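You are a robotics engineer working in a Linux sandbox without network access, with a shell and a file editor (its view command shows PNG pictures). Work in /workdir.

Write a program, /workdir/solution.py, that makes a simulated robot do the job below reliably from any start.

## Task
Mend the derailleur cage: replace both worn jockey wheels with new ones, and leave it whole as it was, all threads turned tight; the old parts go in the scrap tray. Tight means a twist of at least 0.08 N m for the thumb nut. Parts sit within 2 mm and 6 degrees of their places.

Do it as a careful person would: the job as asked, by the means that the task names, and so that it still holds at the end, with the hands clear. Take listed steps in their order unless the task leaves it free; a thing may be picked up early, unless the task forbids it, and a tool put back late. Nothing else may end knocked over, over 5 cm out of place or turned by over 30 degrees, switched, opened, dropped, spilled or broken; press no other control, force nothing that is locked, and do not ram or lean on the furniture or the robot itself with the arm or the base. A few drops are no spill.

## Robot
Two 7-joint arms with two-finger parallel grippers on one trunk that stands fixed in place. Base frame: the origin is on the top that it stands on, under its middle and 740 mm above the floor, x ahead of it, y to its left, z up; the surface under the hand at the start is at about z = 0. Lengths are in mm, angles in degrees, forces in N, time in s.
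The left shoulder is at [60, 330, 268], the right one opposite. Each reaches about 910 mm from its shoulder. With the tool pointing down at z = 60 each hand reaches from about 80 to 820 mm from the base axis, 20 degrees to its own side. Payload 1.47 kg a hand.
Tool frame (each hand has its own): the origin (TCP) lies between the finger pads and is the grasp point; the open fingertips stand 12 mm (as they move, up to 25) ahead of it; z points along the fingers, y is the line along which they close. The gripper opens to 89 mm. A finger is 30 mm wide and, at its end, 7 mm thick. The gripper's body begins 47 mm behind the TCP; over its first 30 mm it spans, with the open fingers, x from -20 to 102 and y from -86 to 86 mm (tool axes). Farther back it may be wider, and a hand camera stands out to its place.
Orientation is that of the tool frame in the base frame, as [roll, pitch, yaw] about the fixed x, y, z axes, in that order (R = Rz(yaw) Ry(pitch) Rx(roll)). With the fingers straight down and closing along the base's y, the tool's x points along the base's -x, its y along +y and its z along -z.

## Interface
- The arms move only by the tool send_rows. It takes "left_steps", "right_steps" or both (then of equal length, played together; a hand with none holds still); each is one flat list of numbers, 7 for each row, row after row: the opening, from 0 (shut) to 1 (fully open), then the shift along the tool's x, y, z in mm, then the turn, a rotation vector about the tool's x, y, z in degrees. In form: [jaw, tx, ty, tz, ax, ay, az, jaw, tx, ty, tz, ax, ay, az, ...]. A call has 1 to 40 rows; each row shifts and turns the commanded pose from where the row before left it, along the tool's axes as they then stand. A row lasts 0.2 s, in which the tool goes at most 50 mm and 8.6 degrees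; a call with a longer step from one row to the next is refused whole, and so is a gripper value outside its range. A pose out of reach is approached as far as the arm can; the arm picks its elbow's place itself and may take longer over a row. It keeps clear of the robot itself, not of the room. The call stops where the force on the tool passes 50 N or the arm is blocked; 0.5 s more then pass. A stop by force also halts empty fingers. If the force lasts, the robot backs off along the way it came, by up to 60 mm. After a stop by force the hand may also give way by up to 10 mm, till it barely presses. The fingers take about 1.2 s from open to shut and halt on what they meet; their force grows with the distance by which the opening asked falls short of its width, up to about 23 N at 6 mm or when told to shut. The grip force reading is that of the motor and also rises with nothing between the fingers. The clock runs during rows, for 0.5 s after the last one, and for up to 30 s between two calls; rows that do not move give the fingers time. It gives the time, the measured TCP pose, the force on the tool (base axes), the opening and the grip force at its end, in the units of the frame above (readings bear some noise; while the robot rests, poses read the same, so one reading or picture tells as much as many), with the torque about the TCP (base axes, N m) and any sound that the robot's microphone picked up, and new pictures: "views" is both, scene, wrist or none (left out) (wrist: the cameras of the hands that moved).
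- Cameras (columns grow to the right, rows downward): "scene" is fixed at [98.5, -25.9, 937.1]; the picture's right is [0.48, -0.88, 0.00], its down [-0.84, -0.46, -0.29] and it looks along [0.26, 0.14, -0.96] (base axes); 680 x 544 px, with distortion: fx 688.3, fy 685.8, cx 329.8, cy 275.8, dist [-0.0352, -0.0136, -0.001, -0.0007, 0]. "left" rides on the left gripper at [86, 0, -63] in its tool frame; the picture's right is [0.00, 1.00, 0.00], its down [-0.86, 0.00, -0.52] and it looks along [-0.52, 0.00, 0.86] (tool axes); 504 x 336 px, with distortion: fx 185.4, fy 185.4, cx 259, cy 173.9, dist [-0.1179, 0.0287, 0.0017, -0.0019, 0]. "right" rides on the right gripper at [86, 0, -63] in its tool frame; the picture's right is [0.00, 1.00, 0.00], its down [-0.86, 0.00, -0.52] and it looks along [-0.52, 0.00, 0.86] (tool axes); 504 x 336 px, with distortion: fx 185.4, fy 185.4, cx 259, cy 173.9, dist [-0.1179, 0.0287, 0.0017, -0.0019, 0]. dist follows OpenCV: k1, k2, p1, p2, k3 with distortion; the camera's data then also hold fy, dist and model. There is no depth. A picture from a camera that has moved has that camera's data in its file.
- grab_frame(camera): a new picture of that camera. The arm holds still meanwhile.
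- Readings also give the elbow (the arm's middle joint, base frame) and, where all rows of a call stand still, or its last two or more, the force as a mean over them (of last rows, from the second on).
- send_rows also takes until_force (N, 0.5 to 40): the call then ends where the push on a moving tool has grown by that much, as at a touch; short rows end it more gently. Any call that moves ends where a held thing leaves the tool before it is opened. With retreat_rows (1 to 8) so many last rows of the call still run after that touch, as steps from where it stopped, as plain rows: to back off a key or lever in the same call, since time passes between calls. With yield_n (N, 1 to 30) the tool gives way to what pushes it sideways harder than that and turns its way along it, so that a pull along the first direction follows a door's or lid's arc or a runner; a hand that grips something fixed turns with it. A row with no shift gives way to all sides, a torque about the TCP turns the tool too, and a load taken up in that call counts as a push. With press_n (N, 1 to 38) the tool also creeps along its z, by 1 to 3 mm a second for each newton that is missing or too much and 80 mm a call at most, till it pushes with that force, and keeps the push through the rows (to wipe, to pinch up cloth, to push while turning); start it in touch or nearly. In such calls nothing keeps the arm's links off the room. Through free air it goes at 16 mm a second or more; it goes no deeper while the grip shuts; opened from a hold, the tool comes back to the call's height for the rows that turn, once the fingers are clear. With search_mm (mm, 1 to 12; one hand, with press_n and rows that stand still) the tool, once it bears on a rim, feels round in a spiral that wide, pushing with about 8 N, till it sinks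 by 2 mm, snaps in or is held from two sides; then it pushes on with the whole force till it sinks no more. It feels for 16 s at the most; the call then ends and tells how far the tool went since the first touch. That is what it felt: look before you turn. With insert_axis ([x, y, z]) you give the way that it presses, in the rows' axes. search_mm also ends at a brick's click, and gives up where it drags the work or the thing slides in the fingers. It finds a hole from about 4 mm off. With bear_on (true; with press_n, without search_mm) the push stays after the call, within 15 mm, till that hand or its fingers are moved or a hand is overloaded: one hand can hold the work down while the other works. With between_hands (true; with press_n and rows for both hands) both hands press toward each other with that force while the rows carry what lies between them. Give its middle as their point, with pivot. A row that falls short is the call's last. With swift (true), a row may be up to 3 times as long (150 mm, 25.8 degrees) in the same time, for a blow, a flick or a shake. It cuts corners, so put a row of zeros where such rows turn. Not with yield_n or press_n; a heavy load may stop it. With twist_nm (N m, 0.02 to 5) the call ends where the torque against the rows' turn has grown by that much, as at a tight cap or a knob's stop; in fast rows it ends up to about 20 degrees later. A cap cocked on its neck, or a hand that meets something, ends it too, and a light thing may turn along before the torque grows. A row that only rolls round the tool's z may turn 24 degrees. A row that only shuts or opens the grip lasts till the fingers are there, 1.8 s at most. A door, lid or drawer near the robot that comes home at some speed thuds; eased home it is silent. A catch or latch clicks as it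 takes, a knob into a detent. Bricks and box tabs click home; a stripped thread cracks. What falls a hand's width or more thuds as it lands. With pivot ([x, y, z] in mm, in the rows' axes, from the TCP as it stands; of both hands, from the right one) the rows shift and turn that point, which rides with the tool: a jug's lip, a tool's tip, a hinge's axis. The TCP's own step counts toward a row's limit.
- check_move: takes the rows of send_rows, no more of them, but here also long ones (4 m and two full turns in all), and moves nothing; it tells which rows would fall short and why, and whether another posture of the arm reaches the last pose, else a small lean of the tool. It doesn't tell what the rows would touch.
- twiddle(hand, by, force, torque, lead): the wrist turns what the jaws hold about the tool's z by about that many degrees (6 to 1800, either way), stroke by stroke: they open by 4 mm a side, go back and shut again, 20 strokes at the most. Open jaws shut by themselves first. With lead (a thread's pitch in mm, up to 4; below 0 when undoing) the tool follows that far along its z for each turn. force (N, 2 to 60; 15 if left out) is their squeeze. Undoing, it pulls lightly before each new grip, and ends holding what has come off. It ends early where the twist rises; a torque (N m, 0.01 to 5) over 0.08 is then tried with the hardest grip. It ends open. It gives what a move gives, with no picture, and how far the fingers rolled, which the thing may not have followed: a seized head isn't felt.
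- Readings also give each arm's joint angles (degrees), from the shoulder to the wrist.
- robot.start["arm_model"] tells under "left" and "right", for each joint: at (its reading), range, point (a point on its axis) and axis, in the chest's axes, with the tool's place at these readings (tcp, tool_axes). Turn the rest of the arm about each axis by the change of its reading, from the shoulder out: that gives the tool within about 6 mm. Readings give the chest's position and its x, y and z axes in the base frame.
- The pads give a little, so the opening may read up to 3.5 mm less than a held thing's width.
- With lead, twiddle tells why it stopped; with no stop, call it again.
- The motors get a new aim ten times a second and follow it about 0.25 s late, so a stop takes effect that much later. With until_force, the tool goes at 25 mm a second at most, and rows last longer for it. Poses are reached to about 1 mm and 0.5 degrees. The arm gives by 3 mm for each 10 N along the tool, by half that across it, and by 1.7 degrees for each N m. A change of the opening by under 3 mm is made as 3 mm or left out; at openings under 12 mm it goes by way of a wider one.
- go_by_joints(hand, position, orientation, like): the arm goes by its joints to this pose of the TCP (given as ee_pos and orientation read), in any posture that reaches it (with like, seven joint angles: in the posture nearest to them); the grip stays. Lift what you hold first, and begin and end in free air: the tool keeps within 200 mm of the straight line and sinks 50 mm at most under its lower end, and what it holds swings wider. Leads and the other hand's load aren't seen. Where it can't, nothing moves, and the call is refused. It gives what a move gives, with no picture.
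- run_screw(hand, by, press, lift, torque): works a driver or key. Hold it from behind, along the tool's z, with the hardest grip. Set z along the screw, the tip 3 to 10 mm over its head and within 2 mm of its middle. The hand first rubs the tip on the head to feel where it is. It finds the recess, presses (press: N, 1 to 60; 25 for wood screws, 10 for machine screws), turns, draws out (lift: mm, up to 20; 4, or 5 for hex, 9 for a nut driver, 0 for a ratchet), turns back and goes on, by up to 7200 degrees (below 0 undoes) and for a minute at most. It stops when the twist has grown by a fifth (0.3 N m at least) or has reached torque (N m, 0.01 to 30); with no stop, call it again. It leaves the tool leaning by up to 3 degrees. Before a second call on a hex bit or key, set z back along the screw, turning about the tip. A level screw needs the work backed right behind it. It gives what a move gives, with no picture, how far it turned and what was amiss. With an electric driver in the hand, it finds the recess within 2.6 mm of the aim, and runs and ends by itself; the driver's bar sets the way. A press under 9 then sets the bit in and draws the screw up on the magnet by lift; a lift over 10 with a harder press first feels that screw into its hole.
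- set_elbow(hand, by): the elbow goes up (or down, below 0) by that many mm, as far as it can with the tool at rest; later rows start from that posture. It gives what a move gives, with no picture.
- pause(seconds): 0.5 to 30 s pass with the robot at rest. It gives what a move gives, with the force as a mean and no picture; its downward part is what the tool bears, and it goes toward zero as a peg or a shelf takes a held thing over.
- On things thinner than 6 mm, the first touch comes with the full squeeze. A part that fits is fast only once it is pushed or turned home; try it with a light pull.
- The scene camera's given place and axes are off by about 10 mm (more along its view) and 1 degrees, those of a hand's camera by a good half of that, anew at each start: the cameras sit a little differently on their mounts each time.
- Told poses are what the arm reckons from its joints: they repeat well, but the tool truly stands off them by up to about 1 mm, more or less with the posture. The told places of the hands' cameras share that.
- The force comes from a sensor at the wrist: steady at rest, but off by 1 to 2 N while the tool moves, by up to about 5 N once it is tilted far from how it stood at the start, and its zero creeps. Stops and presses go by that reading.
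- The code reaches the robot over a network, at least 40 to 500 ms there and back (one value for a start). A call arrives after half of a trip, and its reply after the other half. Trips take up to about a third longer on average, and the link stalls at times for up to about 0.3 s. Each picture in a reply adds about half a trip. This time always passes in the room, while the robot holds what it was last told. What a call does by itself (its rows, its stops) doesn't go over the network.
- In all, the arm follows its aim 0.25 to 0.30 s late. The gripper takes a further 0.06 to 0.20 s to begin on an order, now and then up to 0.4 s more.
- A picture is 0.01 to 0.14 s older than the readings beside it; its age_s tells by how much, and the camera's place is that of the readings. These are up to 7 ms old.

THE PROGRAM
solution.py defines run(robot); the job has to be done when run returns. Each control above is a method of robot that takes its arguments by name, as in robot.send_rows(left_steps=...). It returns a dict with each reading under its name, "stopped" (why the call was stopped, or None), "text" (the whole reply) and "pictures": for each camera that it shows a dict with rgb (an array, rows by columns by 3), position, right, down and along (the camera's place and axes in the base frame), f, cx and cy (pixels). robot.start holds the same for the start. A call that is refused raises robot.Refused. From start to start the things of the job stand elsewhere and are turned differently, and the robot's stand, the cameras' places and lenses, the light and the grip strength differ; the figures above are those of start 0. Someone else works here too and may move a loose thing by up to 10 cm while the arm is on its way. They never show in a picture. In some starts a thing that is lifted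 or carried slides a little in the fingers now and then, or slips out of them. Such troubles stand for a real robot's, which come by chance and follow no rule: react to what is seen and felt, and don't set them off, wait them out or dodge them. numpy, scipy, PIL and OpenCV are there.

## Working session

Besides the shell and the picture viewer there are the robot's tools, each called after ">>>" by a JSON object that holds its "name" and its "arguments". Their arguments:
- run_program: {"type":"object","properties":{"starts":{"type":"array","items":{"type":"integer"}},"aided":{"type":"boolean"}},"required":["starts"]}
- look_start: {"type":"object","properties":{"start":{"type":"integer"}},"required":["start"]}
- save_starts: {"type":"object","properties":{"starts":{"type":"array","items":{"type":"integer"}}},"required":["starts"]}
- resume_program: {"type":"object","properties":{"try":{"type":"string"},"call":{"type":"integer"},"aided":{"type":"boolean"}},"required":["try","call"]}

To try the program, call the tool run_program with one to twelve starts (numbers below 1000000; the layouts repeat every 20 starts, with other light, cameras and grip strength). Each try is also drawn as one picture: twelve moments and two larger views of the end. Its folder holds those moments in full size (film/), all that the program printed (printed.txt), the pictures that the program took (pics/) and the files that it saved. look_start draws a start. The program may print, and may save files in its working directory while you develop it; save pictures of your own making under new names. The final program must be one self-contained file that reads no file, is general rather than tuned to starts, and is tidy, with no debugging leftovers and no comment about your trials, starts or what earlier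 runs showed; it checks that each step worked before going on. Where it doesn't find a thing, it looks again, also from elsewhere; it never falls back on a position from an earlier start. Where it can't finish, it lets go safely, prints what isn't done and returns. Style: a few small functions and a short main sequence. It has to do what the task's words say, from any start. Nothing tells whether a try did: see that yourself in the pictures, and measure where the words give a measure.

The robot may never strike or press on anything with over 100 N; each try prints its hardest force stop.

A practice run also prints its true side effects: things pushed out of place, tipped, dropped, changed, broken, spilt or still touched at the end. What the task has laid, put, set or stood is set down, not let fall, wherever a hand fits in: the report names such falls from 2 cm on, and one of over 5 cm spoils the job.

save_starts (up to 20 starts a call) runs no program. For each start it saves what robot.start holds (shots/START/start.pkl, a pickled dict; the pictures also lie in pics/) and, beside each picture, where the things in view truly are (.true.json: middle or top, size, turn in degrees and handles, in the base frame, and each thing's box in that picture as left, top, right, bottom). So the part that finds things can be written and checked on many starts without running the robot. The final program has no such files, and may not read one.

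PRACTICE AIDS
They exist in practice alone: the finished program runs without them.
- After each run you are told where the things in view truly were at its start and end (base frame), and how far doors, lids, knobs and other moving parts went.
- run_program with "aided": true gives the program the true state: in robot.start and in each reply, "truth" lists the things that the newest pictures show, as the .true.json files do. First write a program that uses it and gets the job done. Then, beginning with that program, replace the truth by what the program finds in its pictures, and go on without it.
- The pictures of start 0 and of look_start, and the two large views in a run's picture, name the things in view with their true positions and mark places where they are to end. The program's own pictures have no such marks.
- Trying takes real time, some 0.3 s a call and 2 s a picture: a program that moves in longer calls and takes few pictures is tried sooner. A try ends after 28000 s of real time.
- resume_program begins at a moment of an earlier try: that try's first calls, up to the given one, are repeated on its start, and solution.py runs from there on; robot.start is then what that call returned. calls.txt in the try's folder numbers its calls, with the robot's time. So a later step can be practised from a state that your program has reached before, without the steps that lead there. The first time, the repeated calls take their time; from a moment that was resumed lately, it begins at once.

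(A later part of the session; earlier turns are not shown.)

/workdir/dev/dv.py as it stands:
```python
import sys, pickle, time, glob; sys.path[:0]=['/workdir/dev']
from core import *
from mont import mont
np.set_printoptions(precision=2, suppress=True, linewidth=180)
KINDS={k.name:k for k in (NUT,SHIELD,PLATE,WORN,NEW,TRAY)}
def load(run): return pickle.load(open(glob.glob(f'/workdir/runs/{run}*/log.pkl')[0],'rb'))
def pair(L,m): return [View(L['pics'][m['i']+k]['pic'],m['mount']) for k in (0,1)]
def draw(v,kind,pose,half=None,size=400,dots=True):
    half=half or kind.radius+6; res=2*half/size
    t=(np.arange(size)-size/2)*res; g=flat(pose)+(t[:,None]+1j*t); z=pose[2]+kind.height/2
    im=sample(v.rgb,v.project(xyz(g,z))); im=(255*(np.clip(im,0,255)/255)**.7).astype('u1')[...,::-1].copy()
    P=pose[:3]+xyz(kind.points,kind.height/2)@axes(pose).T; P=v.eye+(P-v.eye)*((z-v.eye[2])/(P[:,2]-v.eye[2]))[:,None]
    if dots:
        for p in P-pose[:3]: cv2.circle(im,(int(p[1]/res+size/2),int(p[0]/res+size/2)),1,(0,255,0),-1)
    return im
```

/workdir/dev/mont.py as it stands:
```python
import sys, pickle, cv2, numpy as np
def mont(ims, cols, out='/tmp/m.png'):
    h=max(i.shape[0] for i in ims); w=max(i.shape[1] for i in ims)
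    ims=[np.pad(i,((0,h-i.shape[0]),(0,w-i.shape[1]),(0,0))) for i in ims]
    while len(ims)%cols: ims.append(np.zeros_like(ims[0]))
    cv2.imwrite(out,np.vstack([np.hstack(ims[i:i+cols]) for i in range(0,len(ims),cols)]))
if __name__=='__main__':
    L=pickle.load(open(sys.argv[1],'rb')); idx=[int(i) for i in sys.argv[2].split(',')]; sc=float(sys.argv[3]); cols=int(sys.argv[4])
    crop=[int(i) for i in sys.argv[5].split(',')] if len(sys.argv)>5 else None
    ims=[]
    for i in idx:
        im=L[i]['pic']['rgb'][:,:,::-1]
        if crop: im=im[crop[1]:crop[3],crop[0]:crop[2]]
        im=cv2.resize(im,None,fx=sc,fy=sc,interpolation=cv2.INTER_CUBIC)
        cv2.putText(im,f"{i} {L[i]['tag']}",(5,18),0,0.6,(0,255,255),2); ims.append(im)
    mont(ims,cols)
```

>>> {"name": "run_program", "arguments": {"starts": [17,18,19,21,22,23], "aided": true}}

```text
start 17: the program ran to its end; ended at 1382 s after 428 calls; force stops 0; side effects: none; picture: runs/015_start17/film.png
truly, at the start (base frame, mm): new jockey wheel middle [238.0, 155.0, 15.0], turned -90.0 degrees; new jockey wheel middle [238.0, 70.0, 15.0], turned -90.0 degrees; cage plate middle [330.0, 110.0, 52.0], turned -90.0 degrees; thumb nut middle [330.0, 145.0, 59.0], turned -90.0 degrees; thumb nut middle [330.0, 75.0, 59.0], turned -90.0 degrees; worn jockey wheel middle [330.0, 145.0, 44.0], turned -90.0 degrees; worn jockey wheel middle [330.0, 75.0, 44.0], turned -90.0 degrees; scrap tray top [295.0, -118.0, 3.0], turned -90.0 degrees; leaflet middle [622.0, 95.0, 133.0], turned -89.0 degrees; scrap tray middle [295.0, -118.0, 11.0], turned -90.0 degrees; lamp lens middle [405.0, -275.0, 15.0], turned -90.0 degrees; side lens middle [310.0, -235.0, 15.0], turned -90.0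 degrees; side lens middle [310.0, -285.0, 15.0], turned -90.0 degrees
truly, at the end (base frame, mm): new jockey wheel middle [330.0, 145.0, 44.0], turned -90.0 degrees; new jockey wheel middle [330.0, 75.0, 44.0], turned -90.0 degrees; cage plate middle [330.0, 110.0, 52.0], turned -90.0 degrees; thumb nut middle [330.0, 145.0, 59.0], turned 168.0 degrees; thumb nut middle [330.0, 75.0, 59.0], turned 123.0 degrees; worn jockey wheel middle [327.0, -118.0, 7.0], turned 44.0 degrees; worn jockey wheel middle [265.0, -117.0, 7.0], turned -10.0 degrees; scrap tray top [295.0, -118.0, 3.0], turned -90.0 degrees; leaflet middle [622.0, 95.0, 133.0], turned -89.0 degrees; scrap tray middle [295.0, -118.0, 11.0], turned -90.0 degrees; sixteen-tooth cog middle [168.0, 510.0, 21.0], turned -90.0 degrees; leaflet middle [399.0, 700.0, 133.0], turned -90.0 degrees; seventeen-tooth cog middle [235.0, 612.0, 21.0], turned -90.0 degrees; lockring middle [242.0, 700.0, 14.0], turned -90.0 degrees; twelve-tooth cog middle [58.0, 502.0, 21.0], turned -90.0 degrees
214   measure worn wheel guess [323.6  23.3  15.7] -> 0.81 [323.9  23.5  14.5   0.    0.    3.4] true ([325.0, 24.0, 15.0], -46.0, 9)
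346   pick thumb nut False hang 27.7 w 0.0
The cage is mended.
clock 1382 cpu 82 calls 428

start 18: the program ran to its end; ended at 1012 s after 381 calls; force stops 0; side effects: none; picture: runs/015_start18/film.png
truly, at the start (base frame, mm): new jockey wheel middle [238.0, 155.0, 15.0], turned -90.0 degrees; new jockey wheel middle [238.0, 70.0, 15.0], turned -90.0 degrees; cage plate middle [330.0, 110.0, 52.0], turned -90.0 degrees; thumb nut middle [330.0, 145.0, 59.0], turned -90.0 degrees; thumb nut middle [330.0, 75.0, 59.0], turned -90.0 degrees; worn jockey wheel middle [330.0, 145.0, 44.0], turned -90.0 degrees; worn jockey wheel middle [330.0, 75.0, 44.0], turned -90.0 degrees; scrap tray top [295.0, -118.0, 3.0], turned -90.0 degrees; scrap tray middle [295.0, -118.0, 11.0], turned -90.0 degrees; leaflet middle [621.0, 88.0, 133.0], turned -94.0 degrees; side lens middle [310.0, -235.0, 15.0], turned -90.0 degrees; lamp lens middle [405.0, -275.0, 15.0], turned -90.0 degrees; side lens middle [310.0, -285.0, 15.0], turned -90.0 degrees; circuit board middle [222.0, -282.0, 18.0], turned -90.0 degrees
truly, at the end (base frame, mm): bearing shield middle [330.0, 145.0, 49.0], turned -99.0 degrees; new jockey wheel middle [330.0, 145.0, 44.0], turned -90.0 degrees; bearing shield middle [330.0, 75.0, 49.0], turned -91.0 degrees; new jockey wheel middle [330.0, 75.0, 44.0], turned -91.0 degrees; cage plate middle [367.0, 92.0, 9.0], turned -92.0 degrees; thumb nut middle [331.0, 0.0, 9.0], turned -121.0 degrees; thumb nut middle [394.0, 81.0, 9.0], turned -160.0 degrees; worn jockey wheel middle [325.0, -118.0, 7.0], turned -1.0 degrees; worn jockey wheel middle [265.0, -117.0, 7.0], turned 0.0 degrees; scrap tray top [295.0, -117.0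, 3.0], turned -90.0 degrees; leaflet middle [621.0, 88.0, 133.0], turned -94.0 degrees; scrap tray middle [295.0, -117.0, 11.0], turned -90.0 degrees; sixteen-tooth cog middle [168.0, 510.0, 21.0], turned -90.0 degrees; leaflet middle [398.0, 700.0, 133.0], turned -90.0 degrees; seventeen-tooth cog middle [235.0, 612.0, 21.0], turned -90.0 degrees; side lens middle [310.0, -235.0, 15.0], turned -90.0 degrees
255   pick bearing shield False hang 18.3 w 31.1
334   measure cage plate guess [368.4  93.2   5.7] -> 0.83 [368.7  93.1   1.5   0.   -0.   88.2] true ([367.0, 92.0, 9.0], -92.0, 13)
336   pick cage plate False hang 20.8 w 28.9
342   measure cage plate guess [368.7  93.1   1.5] -> 0.86 [368.4  92.9   1.6  -0.    0.   88. ] true ([367.0, 92.0, 9.0], -92.0, 13)
344   pick cage plate False hang 20.8 w 28.5
349   measure cage plate guess [368.4  92.9   1.6] -> 0.86 [368.9  92.8   1.8   0.    0.   87.7] true ([367.0, 92.0, 9.0], -92.0, 13)
351   pick cage plate False hang 20.8 w 28.9
356   measure cage plate guess [368.9  92.8   1.8] -> 0.87 [368.5  93.    2.8   0.    0.   87.8] true ([367.0, 92.0, 9.0], -92.0, 13)
358   pick cage plate False hang 20.8 w 28.9
363   measure cage plate guess [368.5  93.    2.8] -> 0.87 [368.8  93.2   2.2   0.    0.   87.7] true ([367.0, 92.0, 9.0], -92.0, 13)
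365   pick cage plate False hang 20.8 w 28.5
371   measure cage plate guess [368.8  93.2   2.2] -> 0.86 [369.   93.3   1.1   0.   -0.   88.1] true ([367.0, 92.0, 9.0], -92.0, 13)
373   pick cage plate False hang 20.8 w 28.9
378   measure cage plate guess [369.   93.3   1.1] -> 0.87 [368.5  92.9   1.8  -0.   -0.   87.6] true ([367.0, 92.0, 9.0], -92.0, 13)
380   pick cage plate False hang 20.8 w 29.2
Stopped: a cage plate could not be put in place. Not done: close the cage, tighten the nuts
clock 1012 cpu 72 calls 381

start 19: the program ran to its end; ended at 1061 s after 423 calls; force stops 0; side effects: none; picture: runs/015_start19/film.png
truly, at the start (base frame, mm): new jockey wheel middle [238.0, 155.0, 15.0], turned -90.0 degrees; new jockey wheel middle [238.0, 70.0, 15.0], turned -90.0 degrees; cage plate middle [330.0, 110.0, 52.0], turned -90.0 degrees; thumb nut middle [330.0, 145.0, 59.0], turned -90.0 degrees; thumb nut middle [330.0, 75.0, 59.0], turned -90.0 degrees; worn jockey wheel middle [330.0, 145.0, 44.0], turned -90.0 degrees; worn jockey wheel middle [330.0, 75.0, 44.0], turned -90.0 degrees; scrap tray top [295.0, -118.0, 3.0], turned -90.0 degrees; leaflet middle [628.0, 50.0, 133.0], turned -91.0 degrees; scrap tray middle [295.0, -118.0, 11.0], turned -90.0 degrees; lamp lens middle [405.0, -275.0, 15.0], turned -90.0 degrees; side lens middle [310.0, -235.0, 15.0], turned -90.0 degrees; sixteen-tooth cog middle [168.0, 510.0, 21.0], turned -90.0 degrees; side lens middle [310.0, -285.0, 15.0], turned -90.0 degrees; leaflet middle [398.0, 700.0, 133.0], turned -90.0 degrees; seventeen-tooth cog middle [235.0, 612.0, 21.0], turned -90.0 degrees
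truly, at the end (base frame, mm): bearing shield middle [330.0, 145.0, 49.0], turned -140.0 degrees; new jockey wheel middle [330.0, 145.0, 44.0], turned -170.0 degrees; bearing shield middle [330.0, 75.0, 49.0], turned 161.0 degrees; new jockey wheel middle [330.0, 75.0, 44.0], turned -89.0 degrees; cage plate middle [380.0, 65.0, 9.0], turned -50.0 degrees; thumb nut middle [331.0, 0.0, 9.0], turned 31.0 degrees; thumb nut middle [395.0, 81.0, 9.0], turned -162.0 degrees; worn jockey wheel middle [326.0, -118.0, 7.0], turned -9.0 degrees; worn jockey wheel middle [265.0, -118.0, 7.0], turned 0.0 degrees; scrap tray top [295.0, -118.0, 3.0], turned -90.0 degrees; leaflet middle [628.0, 50.0, 133.0], turned -91.0 degrees; scrap tray middle [295.0, -118.0, 11.0], turned -90.0 degrees; side lens middle [310.0, -235.0, 15.0], turned -90.0 degrees; leaflet middle [398.0, 700.0, 133.0], turned -90.0 degrees; sixteen-tooth cog middle [168.0, 510.0, 21.0], turned -90.0 degrees; seventeen-tooth cog middle [235.0, 612.0, 21.0], turned -90.0 degrees
365   pick cage plate False hang 25.2 w 0.0
374   pick cage plate False hang 25.2 w 29.1
382   pick cage plate False hang 25.2 w 28.3
390   pick cage plate False hang 25.2 w 28.3
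398   pick cage plate False hang 25.2 w 28.9
406   pick cage plate False hang 25.2 w 28.3
414   pick cage plate False hang 25.2 w 28.9
422   pick cage plate False hang 25.2 w 29.1
Stopped: a cage plate could not be put in place. Not done: close the cage, tighten the nuts
clock 1061 cpu 84 calls 423

start 21: the program ran to its end; ended at 353 s after 93 calls; force stops 0; side effects: none; picture: runs/015_start21/film.png
truly, at the start (base frame, mm): new jockey wheel middle [238.0, 105.0, 15.0], turned -90.0 degrees; new jockey wheel middle [238.0, 20.0, 15.0], turned -90.0 degrees; cage plate middle [330.0, 60.0, 52.0], turned -90.0 degrees; thumb nut middle [330.0, 95.0, 59.0], turned -90.0 degrees; thumb nut middle [330.0, 25.0, 59.0], turned -90.0 degrees; worn jockey wheel middle [330.0, 95.0, 44.0], turned -90.0 degrees; worn jockey wheel middle [330.0, 25.0, 44.0], turned -90.0 degrees; scrap tray top [295.0, -168.0, 3.0], turned -90.0 degrees; leaflet middle [633.0, -1.0, 133.0], turned -89.0 degrees; scrap tray middle [295.0, -168.0, 11.0], turned -90.0 degrees; lamp lens middle [405.0, -325.0, 15.0], turned -90.0 degrees; side lens middle [310.0, -285.0, 15.0], turned -90.0 degrees; side lens middle [310.0, -335.0, 15.0], turned -90.0 degrees; circuit board middle [222.0, -332.0, 18.0], turned -90.0 degrees; leaflet middle [589.0, -460.0, 133.0], turned -90.0 degrees; lamp shell middle [330.0, -460.0, 12.0], turned -90.0 degrees
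truly, at the end (base frame, mm): new jockey wheel middle [238.0, 105.0, 15.0], turned -90.0 degrees; new jockey wheel middle [238.0, 20.0, 15.0], turned -90.0 degrees; cage plate middle [330.0, 60.0, 52.0], turned -90.0 degrees; thumb nut middle [330.0, 95.0, 59.0], turned -90.0 degrees; thumb nut middle [395.0, 12.0, 13.0], turned -106.0 degrees; worn jockey wheel middle [330.0, 95.0, 44.0], turned -90.0 degrees; worn jockey wheel middle [330.0, 25.0, 44.0], turned -90.0 degrees; scrap tray top [295.0, -168.0, 3.0], turned -90.0 degrees; leaflet middle [633.0, -1.0, 133.0], turned -89.0 degrees; leaflet middle [398.0, 650.0, 133.0], turned -90.0 degrees; scrap tray middle [295.0, -168.0, 11.0], turned -90.0 degrees; seventeen-tooth cog middle [235.0, 562.0, 21.0], turned -90.0 degrees; sixteen-tooth cog middle [168.0, 460.0, 21.0], turned -90.0 degrees; lockring middle [242.0, 650.0, 14.0], turned -90.0 degrees; nineteen-tooth cog middle [235.0, 740.0, 21.0], turned -90.0 degrees; side lens middle [310.0, -285.0, 15.0], turned -90.0 degrees
Stopped: a thumb nut was not found. Not done: open the cage, scrap the worn wheels, fit the new wheels, close the cage, tighten the nuts
clock 352 cpu 24 calls 93

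start 22: the program ran to its end; ended at 1206 s after 313 calls; force stops 0; side effects: none; picture: runs/015_start22/film.png
truly, at the start (base frame, mm): new jockey wheel middle [238.0, 205.0, 15.0], turned -90.0 degrees; new jockey wheel middle [238.0, 120.0, 15.0], turned -90.0 degrees; cage plate middle [330.0, 160.0, 52.0], turned -90.0 degrees; thumb nut middle [330.0, 195.0, 59.0], turned -90.0 degrees; thumb nut middle [330.0, 125.0, 59.0], turned -90.0 degrees; worn jockey wheel middle [330.0, 195.0, 44.0], turned -90.0 degrees; worn jockey wheel middle [330.0, 125.0, 44.0], turned -90.0 degrees; scrap tray top [295.0, -68.0, 3.0], turned -90.0 degrees; leaflet middle [625.0, 140.0, 133.0], turned -92.0 degrees; scrap tray middle [295.0, -68.0, 11.0], turned -90.0 degrees; lamp lens middle [405.0, -225.0, 15.0], turned -90.0 degrees; side lens middle [310.0, -185.0, 15.0], turned -90.0 degrees; side lens middle [310.0, -235.0, 15.0], turned -90.0 degrees; sixteen-tooth cog middle [168.0, 560.0, 21.0], turned -90.0 degrees; leaflet middle [589.0, -360.0, 133.0], turned -90.0 degrees
truly, at the end (base frame, mm): bearing shield middle [330.0, 195.0, 39.0], turned -91.0 degrees; bearing shield middle [275.0, 246.0, 6.0], turned -27.0 degrees; new jockey wheel middle [237.0, 200.0, 17.0], turned -96.0 degrees; bearing shield middle [330.0, 125.0, 39.0], turned -90.0 degrees; bearing shield middle [370.0, 41.0, 6.0], turned -3.0 degrees; new jockey wheel middle [248.0, 127.0, 14.0], turned -84.0 degrees; cage plate middle [440.0, 71.0, 14.0], turned -90.0 degrees; thumb nut middle [330.0, 50.0, 9.0], turned 22.0 degrees; thumb nut middle [392.0, 135.0, 9.0], turned -145.0 degrees; worn jockey wheel middle [272.0, 168.0, 7.0], turned 100.0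 degrees; worn jockey wheel middle [263.0, -69.0, 7.0], turned 0.0 degrees; scrap tray top [295.0, -68.0, 3.0], turned -90.0 degrees; scrap tray middle [295.0, -68.0, 11.0], turned -90.0 degrees; leaflet middle [625.0, 140.0, 133.0], turned -92.0 degrees; sixteen-tooth cog middle [168.0, 560.0, 21.0], turned -90.0 degrees; seventeen-tooth cog middle [235.0, 662.0, 21.0], turned -90.0 degrees
115   measure bearing shield guess [330.8 126.5  49. ] -> 0.79 [330.3 126.4  50.4  -0.3  13.6  -1.4] true ([330.0, 125.0, 49.0], -90.0, 0)
127   measure bearing shield guess [330.3 126.3  50.4] -> 0.78 [330.3 126.5  50.   -0.6  12.5   0.2] true ([330.0, 125.0, 49.0], -90.0, 0)
146   measure bearing shield guess [330.8 196.5  49. ] -> 0.78 [330.2 196.5  50.3  -1.2  13.5   0.2] true ([330.0, 195.0, 49.0], -90.0, 0)
226   pick worn wheel False hang 19.3 w 57.6
238   pick worn wheel False hang 19.3 w 57.6
250   pick worn wheel False hang 19.3 w 57.6
263   pick worn wheel False hang 19.3 w 57.6
275   pick worn wheel False hang 19.3 w 57.6
288   pick worn wheel False hang 19.3 w 57.6
300   pick worn wheel False hang 19.3 w 57.6
312   pick worn wheel False hang 19.3 w 57.6
Stopped: a worn wheel could not be put in place. Not done: scrap the worn wheels, fit the new wheels, close the cage, tighten the nuts
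clock 1206 cpu 58 calls 313

start 23: the program ran to its end; ended at 1342 s after 503 calls; force stops 0; side effects: none; picture: runs/015_start23/film.png
truly, at the start (base frame, mm): new jockey wheel middle [188.0, 105.0, 15.0], turned -90.0 degrees; new jockey wheel middle [188.0, 20.0, 15.0], turned -90.0 degrees; cage plate middle [280.0, 60.0, 52.0], turned -90.0 degrees; thumb nut middle [280.0, 95.0, 59.0], turned -90.0 degrees; thumb nut middle [280.0, 25.0, 59.0], turned -90.0 degrees; worn jockey wheel middle [280.0, 95.0, 44.0], turned -90.0 degrees; worn jockey wheel middle [280.0, 25.0, 44.0], turned -90.0 degrees; scrap tray top [245.0, -168.0, 3.0], turned -90.0 degrees; leaflet middle [574.0, -3.0, 133.0], turned -93.0 degrees; scrap tray middle [245.0, -168.0, 11.0], turned -90.0 degrees; side lens middle [260.0, -285.0, 15.0], turned -90.0 degrees; lamp lens middle [355.0, -325.0, 15.0], turned -90.0 degrees; side lens middle [260.0, -335.0, 15.0], turned -90.0 degrees; sixteen-tooth cog middle [118.0, 460.0, 21.0], turned -90.0 degrees; circuit board middle [172.0, -332.0, 18.0], turned -90.0 degrees
truly, at the end (base frame, mm): bearing shield middle [280.0, 95.0, 49.0], turned 120.0 degrees; new jockey wheel middle [280.0, 95.0, 44.0], turned 120.0 degrees; bearing shield middle [280.0, 25.0, 49.0], turned -94.0 degrees; new jockey wheel middle [280.0, 25.0, 44.0], turned -15.0 degrees; cage plate middle [321.0, 40.0, 9.0], turned -84.0 degrees; thumb nut middle [281.0, -50.0, 9.0], turned -106.0 degrees; thumb nut middle [345.0, 31.0, 9.0], turned -142.0 degrees; worn jockey wheel middle [275.0, -166.0, 7.0], turned 0.0 degrees; worn jockey wheel middle [216.0, -165.0, 7.0], turned 1.0 degrees; scrap tray top [245.0, -167.0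, 3.0], turned -90.0 degrees; leaflet middle [574.0, -3.0, 133.0], turned -93.0 degrees; scrap tray middle [245.0, -167.0, 11.0], turned -90.0 degrees; leaflet middle [348.0, 650.0, 133.0], turned -90.0 degrees; seventeen-tooth cog middle [185.0, 562.0, 21.0], turned -90.0 degrees; side lens middle [260.0, -285.0, 15.0], turned -90.0 degrees; sixteen-tooth cog middle [118.0, 460.0, 21.0], turned -90.0 degrees
338   pick bearing shield False hang 25.0 w 0.0
432   measure cage plate guess [347.9   1.7  11.6] -> 1.00 [348.    2.   11.8   0.    0.   87.5] true ([348.0, 2.0, 13.0], -91.0, 9)
457   measure cage plate guess [321.1  39.6   6.1] -> 1.01 [320.6  39.9   7.    0.    0.   95.2] true ([321.0, 40.0, 9.0], -84.0, 10)
459   pick cage plate False hang 21.9 w 28.5
465   measure cage plate guess [320.6  39.9   7. ] -> 0.99 [320.7  39.7   7.1   0.   -0.   95.4] true ([321.0, 40.0, 9.0], -84.0, 10)
467   pick cage plate False hang 21.9 w 29.2
472   measure cage plate guess [320.7  39.7   7.1] -> 0.99 [320.6  39.7   6.8  -0.   -0.   95.3] true ([321.0, 40.0, 9.0], -84.0, 10)
474   pick cage plate False hang 21.9 w 29.6
479   measure cage plate guess [320.6  39.7   6.8] -> 0.98 [320.9  39.7   6.5  -0.    0.   95.2] true ([321.0, 40.0, 9.0], -84.0, 10)
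481   pick cage plate False hang 21.9 w 29.2
486   measure cage plate guess [320.9  39.7   6.5] -> 0.99 [320.7  39.8   6.9  -0.    0.   95.3] true ([321.0, 40.0, 9.0], -84.0, 10)
488   pick cage plate False hang 21.9 w 28.5
493   measure cage plate guess [320.7  39.8   6.9] -> 0.99 [320.6  39.7   6.9   0.   -0.   95.4] true ([321.0, 40.0, 9.0], -84.0, 10)
495   pick cage plate False hang 21.9 w 28.9
500   measure cage plate guess [320.6  39.7   6.9] -> 0.98 [320.8  39.8   6.6   0.   -0.   95.3] true ([321.0, 40.0, 9.0], -84.0, 10)
502   pick cage plate False hang 21.9 w 29.2
Stopped: a cage plate could not be put in place. Not done: close the cage, tighten the nuts
clock 1342 cpu 114 calls 503
```

```bash
cd /workdir/dev; cat > last.py <<'EOF'
from dv import *
ims=[]
for run in sys.argv[1:]:
    run,*k=run.split(':'); L=load(run); m=[m for m in L['meas'] if m['reach']<20 and m['kind']!='scrap tray'][int(k[0]) if k else -1]
    v=pair(L,m)[1]; p=np.r_[m['true']['centre'],0,0,0] if m['pose'] is None else m['pose']
    im=draw(v,KINDS[m['kind']],p,half=75,size=440,dots=m['pose'] is not None); cv2.putText(im,run,(5,18),0,.6,(0,255,255),2); ims.append(im)
mont(ims,3)
EOF
python last.py 015_start18 015_start19 015_start23 015_start21:1 015_start22 015_start22:6; grep -E "LOST|WIDE" -A1 ../runs/015_*/moves.txt | grep -v "send\|^--" | sed 's/.*start//; s/  */ /g; s/.moves.txt//' | cut -c1-150 | head -50
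```

```text
17: LOST injected at [ 0. 33. 97.] w 0.0
17- lay [ 323.6 -118.7 6. ] False
17: WIDE scrap tray guess [ 293.6 -118.7 35. ] -> 0.88 [ 293.6 -117.3 10.9 -0. -0. 0.3] true ([295.0, -118.0, 11.0], -90.0, 0)
17: WIDE scrap tray guess [ 293.8 -248.7 35. ] -> 0.66 [ 292.9 -130.1 11.2 0. -0. 0.2] true ([295.0, -118.0, 11.0], -90.0, 0)
17: LOST injected at [ -3. -116. 57.] w 0.0
17- lay [ 323.8 -118.6 6. ] False
17: WIDE worn wheel guess [326.2 -6.2 35. ] -> 0.76 [323.6 23.3 15.7 0. 0. 3.1] true ([325.0, 24.0, 15.0], -46.0, 9)
17: WIDE thumb nut guess [394.6 78.1 35. ] -> 1.04 [455.8 102.5 8. 0. -0. 3. ] true ([457.0, 103.0, 9.0], 120.0, 0)
18: LOST injected at [ 0. -35. 97.] w 0.0
18- lay [370.9 -14. 6. ] False
18: LOST injected at [ 1. -35. 97.] w 0.0
18- lay [ 265.3 -116.7 6. ] False
18: LOST injected at [112. -91. 58.] w 0.0
18- seat cage plate False
18: LOST injected at [-0. 1. 97.] w 0.0
18- seat cage plate False
18: WIDE cage plate guess [330.3 111.5 35. ] -> 0.82 [368.4 93.2 5.7 -0. 0. 86.7] true ([367.0, 92.0, 9.0], -92.0, 13)
19: LOST injected at [-0. 11. 98.] w 0.0
19- lay [330.2 -1.1 9. ] False
19: LOST injected at [ 28. -98. 71.] w 0.0
19- lay [370.2 -16. 6. ] False
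19: WIDE bearing shield guess [358.1 10.5 35. ] -> 1.05 [352.6 45.6 12.1 0. 0. -6.2] true ([353.0, 47.0, 11.0], -162.0, 0)
19: LOST injected at [ 36. -108. 58.] w 0.0
19- lay [370.2 -16. 6. ] False
19: WIDE bearing shield guess [365.7 1.2 35. ] -> 1.11 [385.9 -18.7 6.3 -0. 0. 5.4] true ([386.0, -17.0, 6.0], -140.0, 0)
19: LOST injected at [-37. 39. 97.] w 0.0
19- seat new wheel False
19: WIDE new wheel guess [292.8 148.1 35. ] -> 0.85 [260. 148.5 10.7 0. 0. 24.2] true ([260.0, 150.0, 12.0], -91.0, 15)
19: LOST injected at [ 0. 0. 97.] w 0.0
19- seat cage plate False
19: WIDE cage plate guess [330. 109.1 35. ] -> 0.99 [383.1 65.7 11.5 -0. 0. 125.8] true ([383.0, 67.0, 13.0], -53.0, 19)
21: LOST injected at [ 25. -32. 98.] w 0.0
21- lay [394.1 30.2 9. ] False
21: WIDE thumb nut guess [354.2 27.7 35. ] -> 0.68 [392.4 12.2 13.5 -0. -0. -0.7] true ([395.0, 12.0, 13.0], -106.0, 90)
21: WIDE thumb nut guess [ 354.4 -102.3 35. ] -> 0.38 [395.7 13.6 7.2 0. 0. -0. ] true ([395.0, 12.0, 13.0], -106.0, 90)
21: WIDE thumb nut guess [354. 157.7 35. ] -> 0.55 [338.7 56.1 -0.2 0. 0. -1. ] true ([330.0, 95.0, 59.0], -90.0, 0)
21: WIDE thumb nut guess [244.2 27.5 35. ] -> 0.55 [364.8 126.2 8.9 -0. -0. -1.3] true ([330.0, 95.0, 59.0], -90.0, 0)
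21: WIDE thumb nut guess [424.2 27.8 35. ] -> 0.38 [394.6 11.4 10.7 0. -0. -8.6] true ([395.0, 12.0, 13.0], -106.0, 90)
22: LOST injected at [ 65. -30. 82.] w 0.0
22- lay [395.8 131.6 9. ] False
22: WIDE thumb nut guess [396.1 131.1 35. ] -> 1.01 [392.1 136.2 9.8 0. 0. 4.2] true ([392.0, 135.0, 9.0], -145.0, 0)
22: LOST injected at [-0. 35. 98.] w 0.0
22- lay [330.9 51.5 9. ] False
22: LOST injected at [ -1. -35. 95.] w 0.0
22- lay [370.9 41.6 6. ] False
22: LOST injected at [-1. 36. 96.] w 0.0
22- lay [325.2 -66.7 6. ] False
22: WIDE worn wheel guess [329.5 197.6 35. ] -> 0.82 [269.7 169.9 6.9 -0. 0. 17.1] true ([269.0, 168.0, 7.0], 99.0, 0)
23: LOST injected at [-42. 74. 83.] w 0.0
23- lay [224.2 144.5 6. ] False
```

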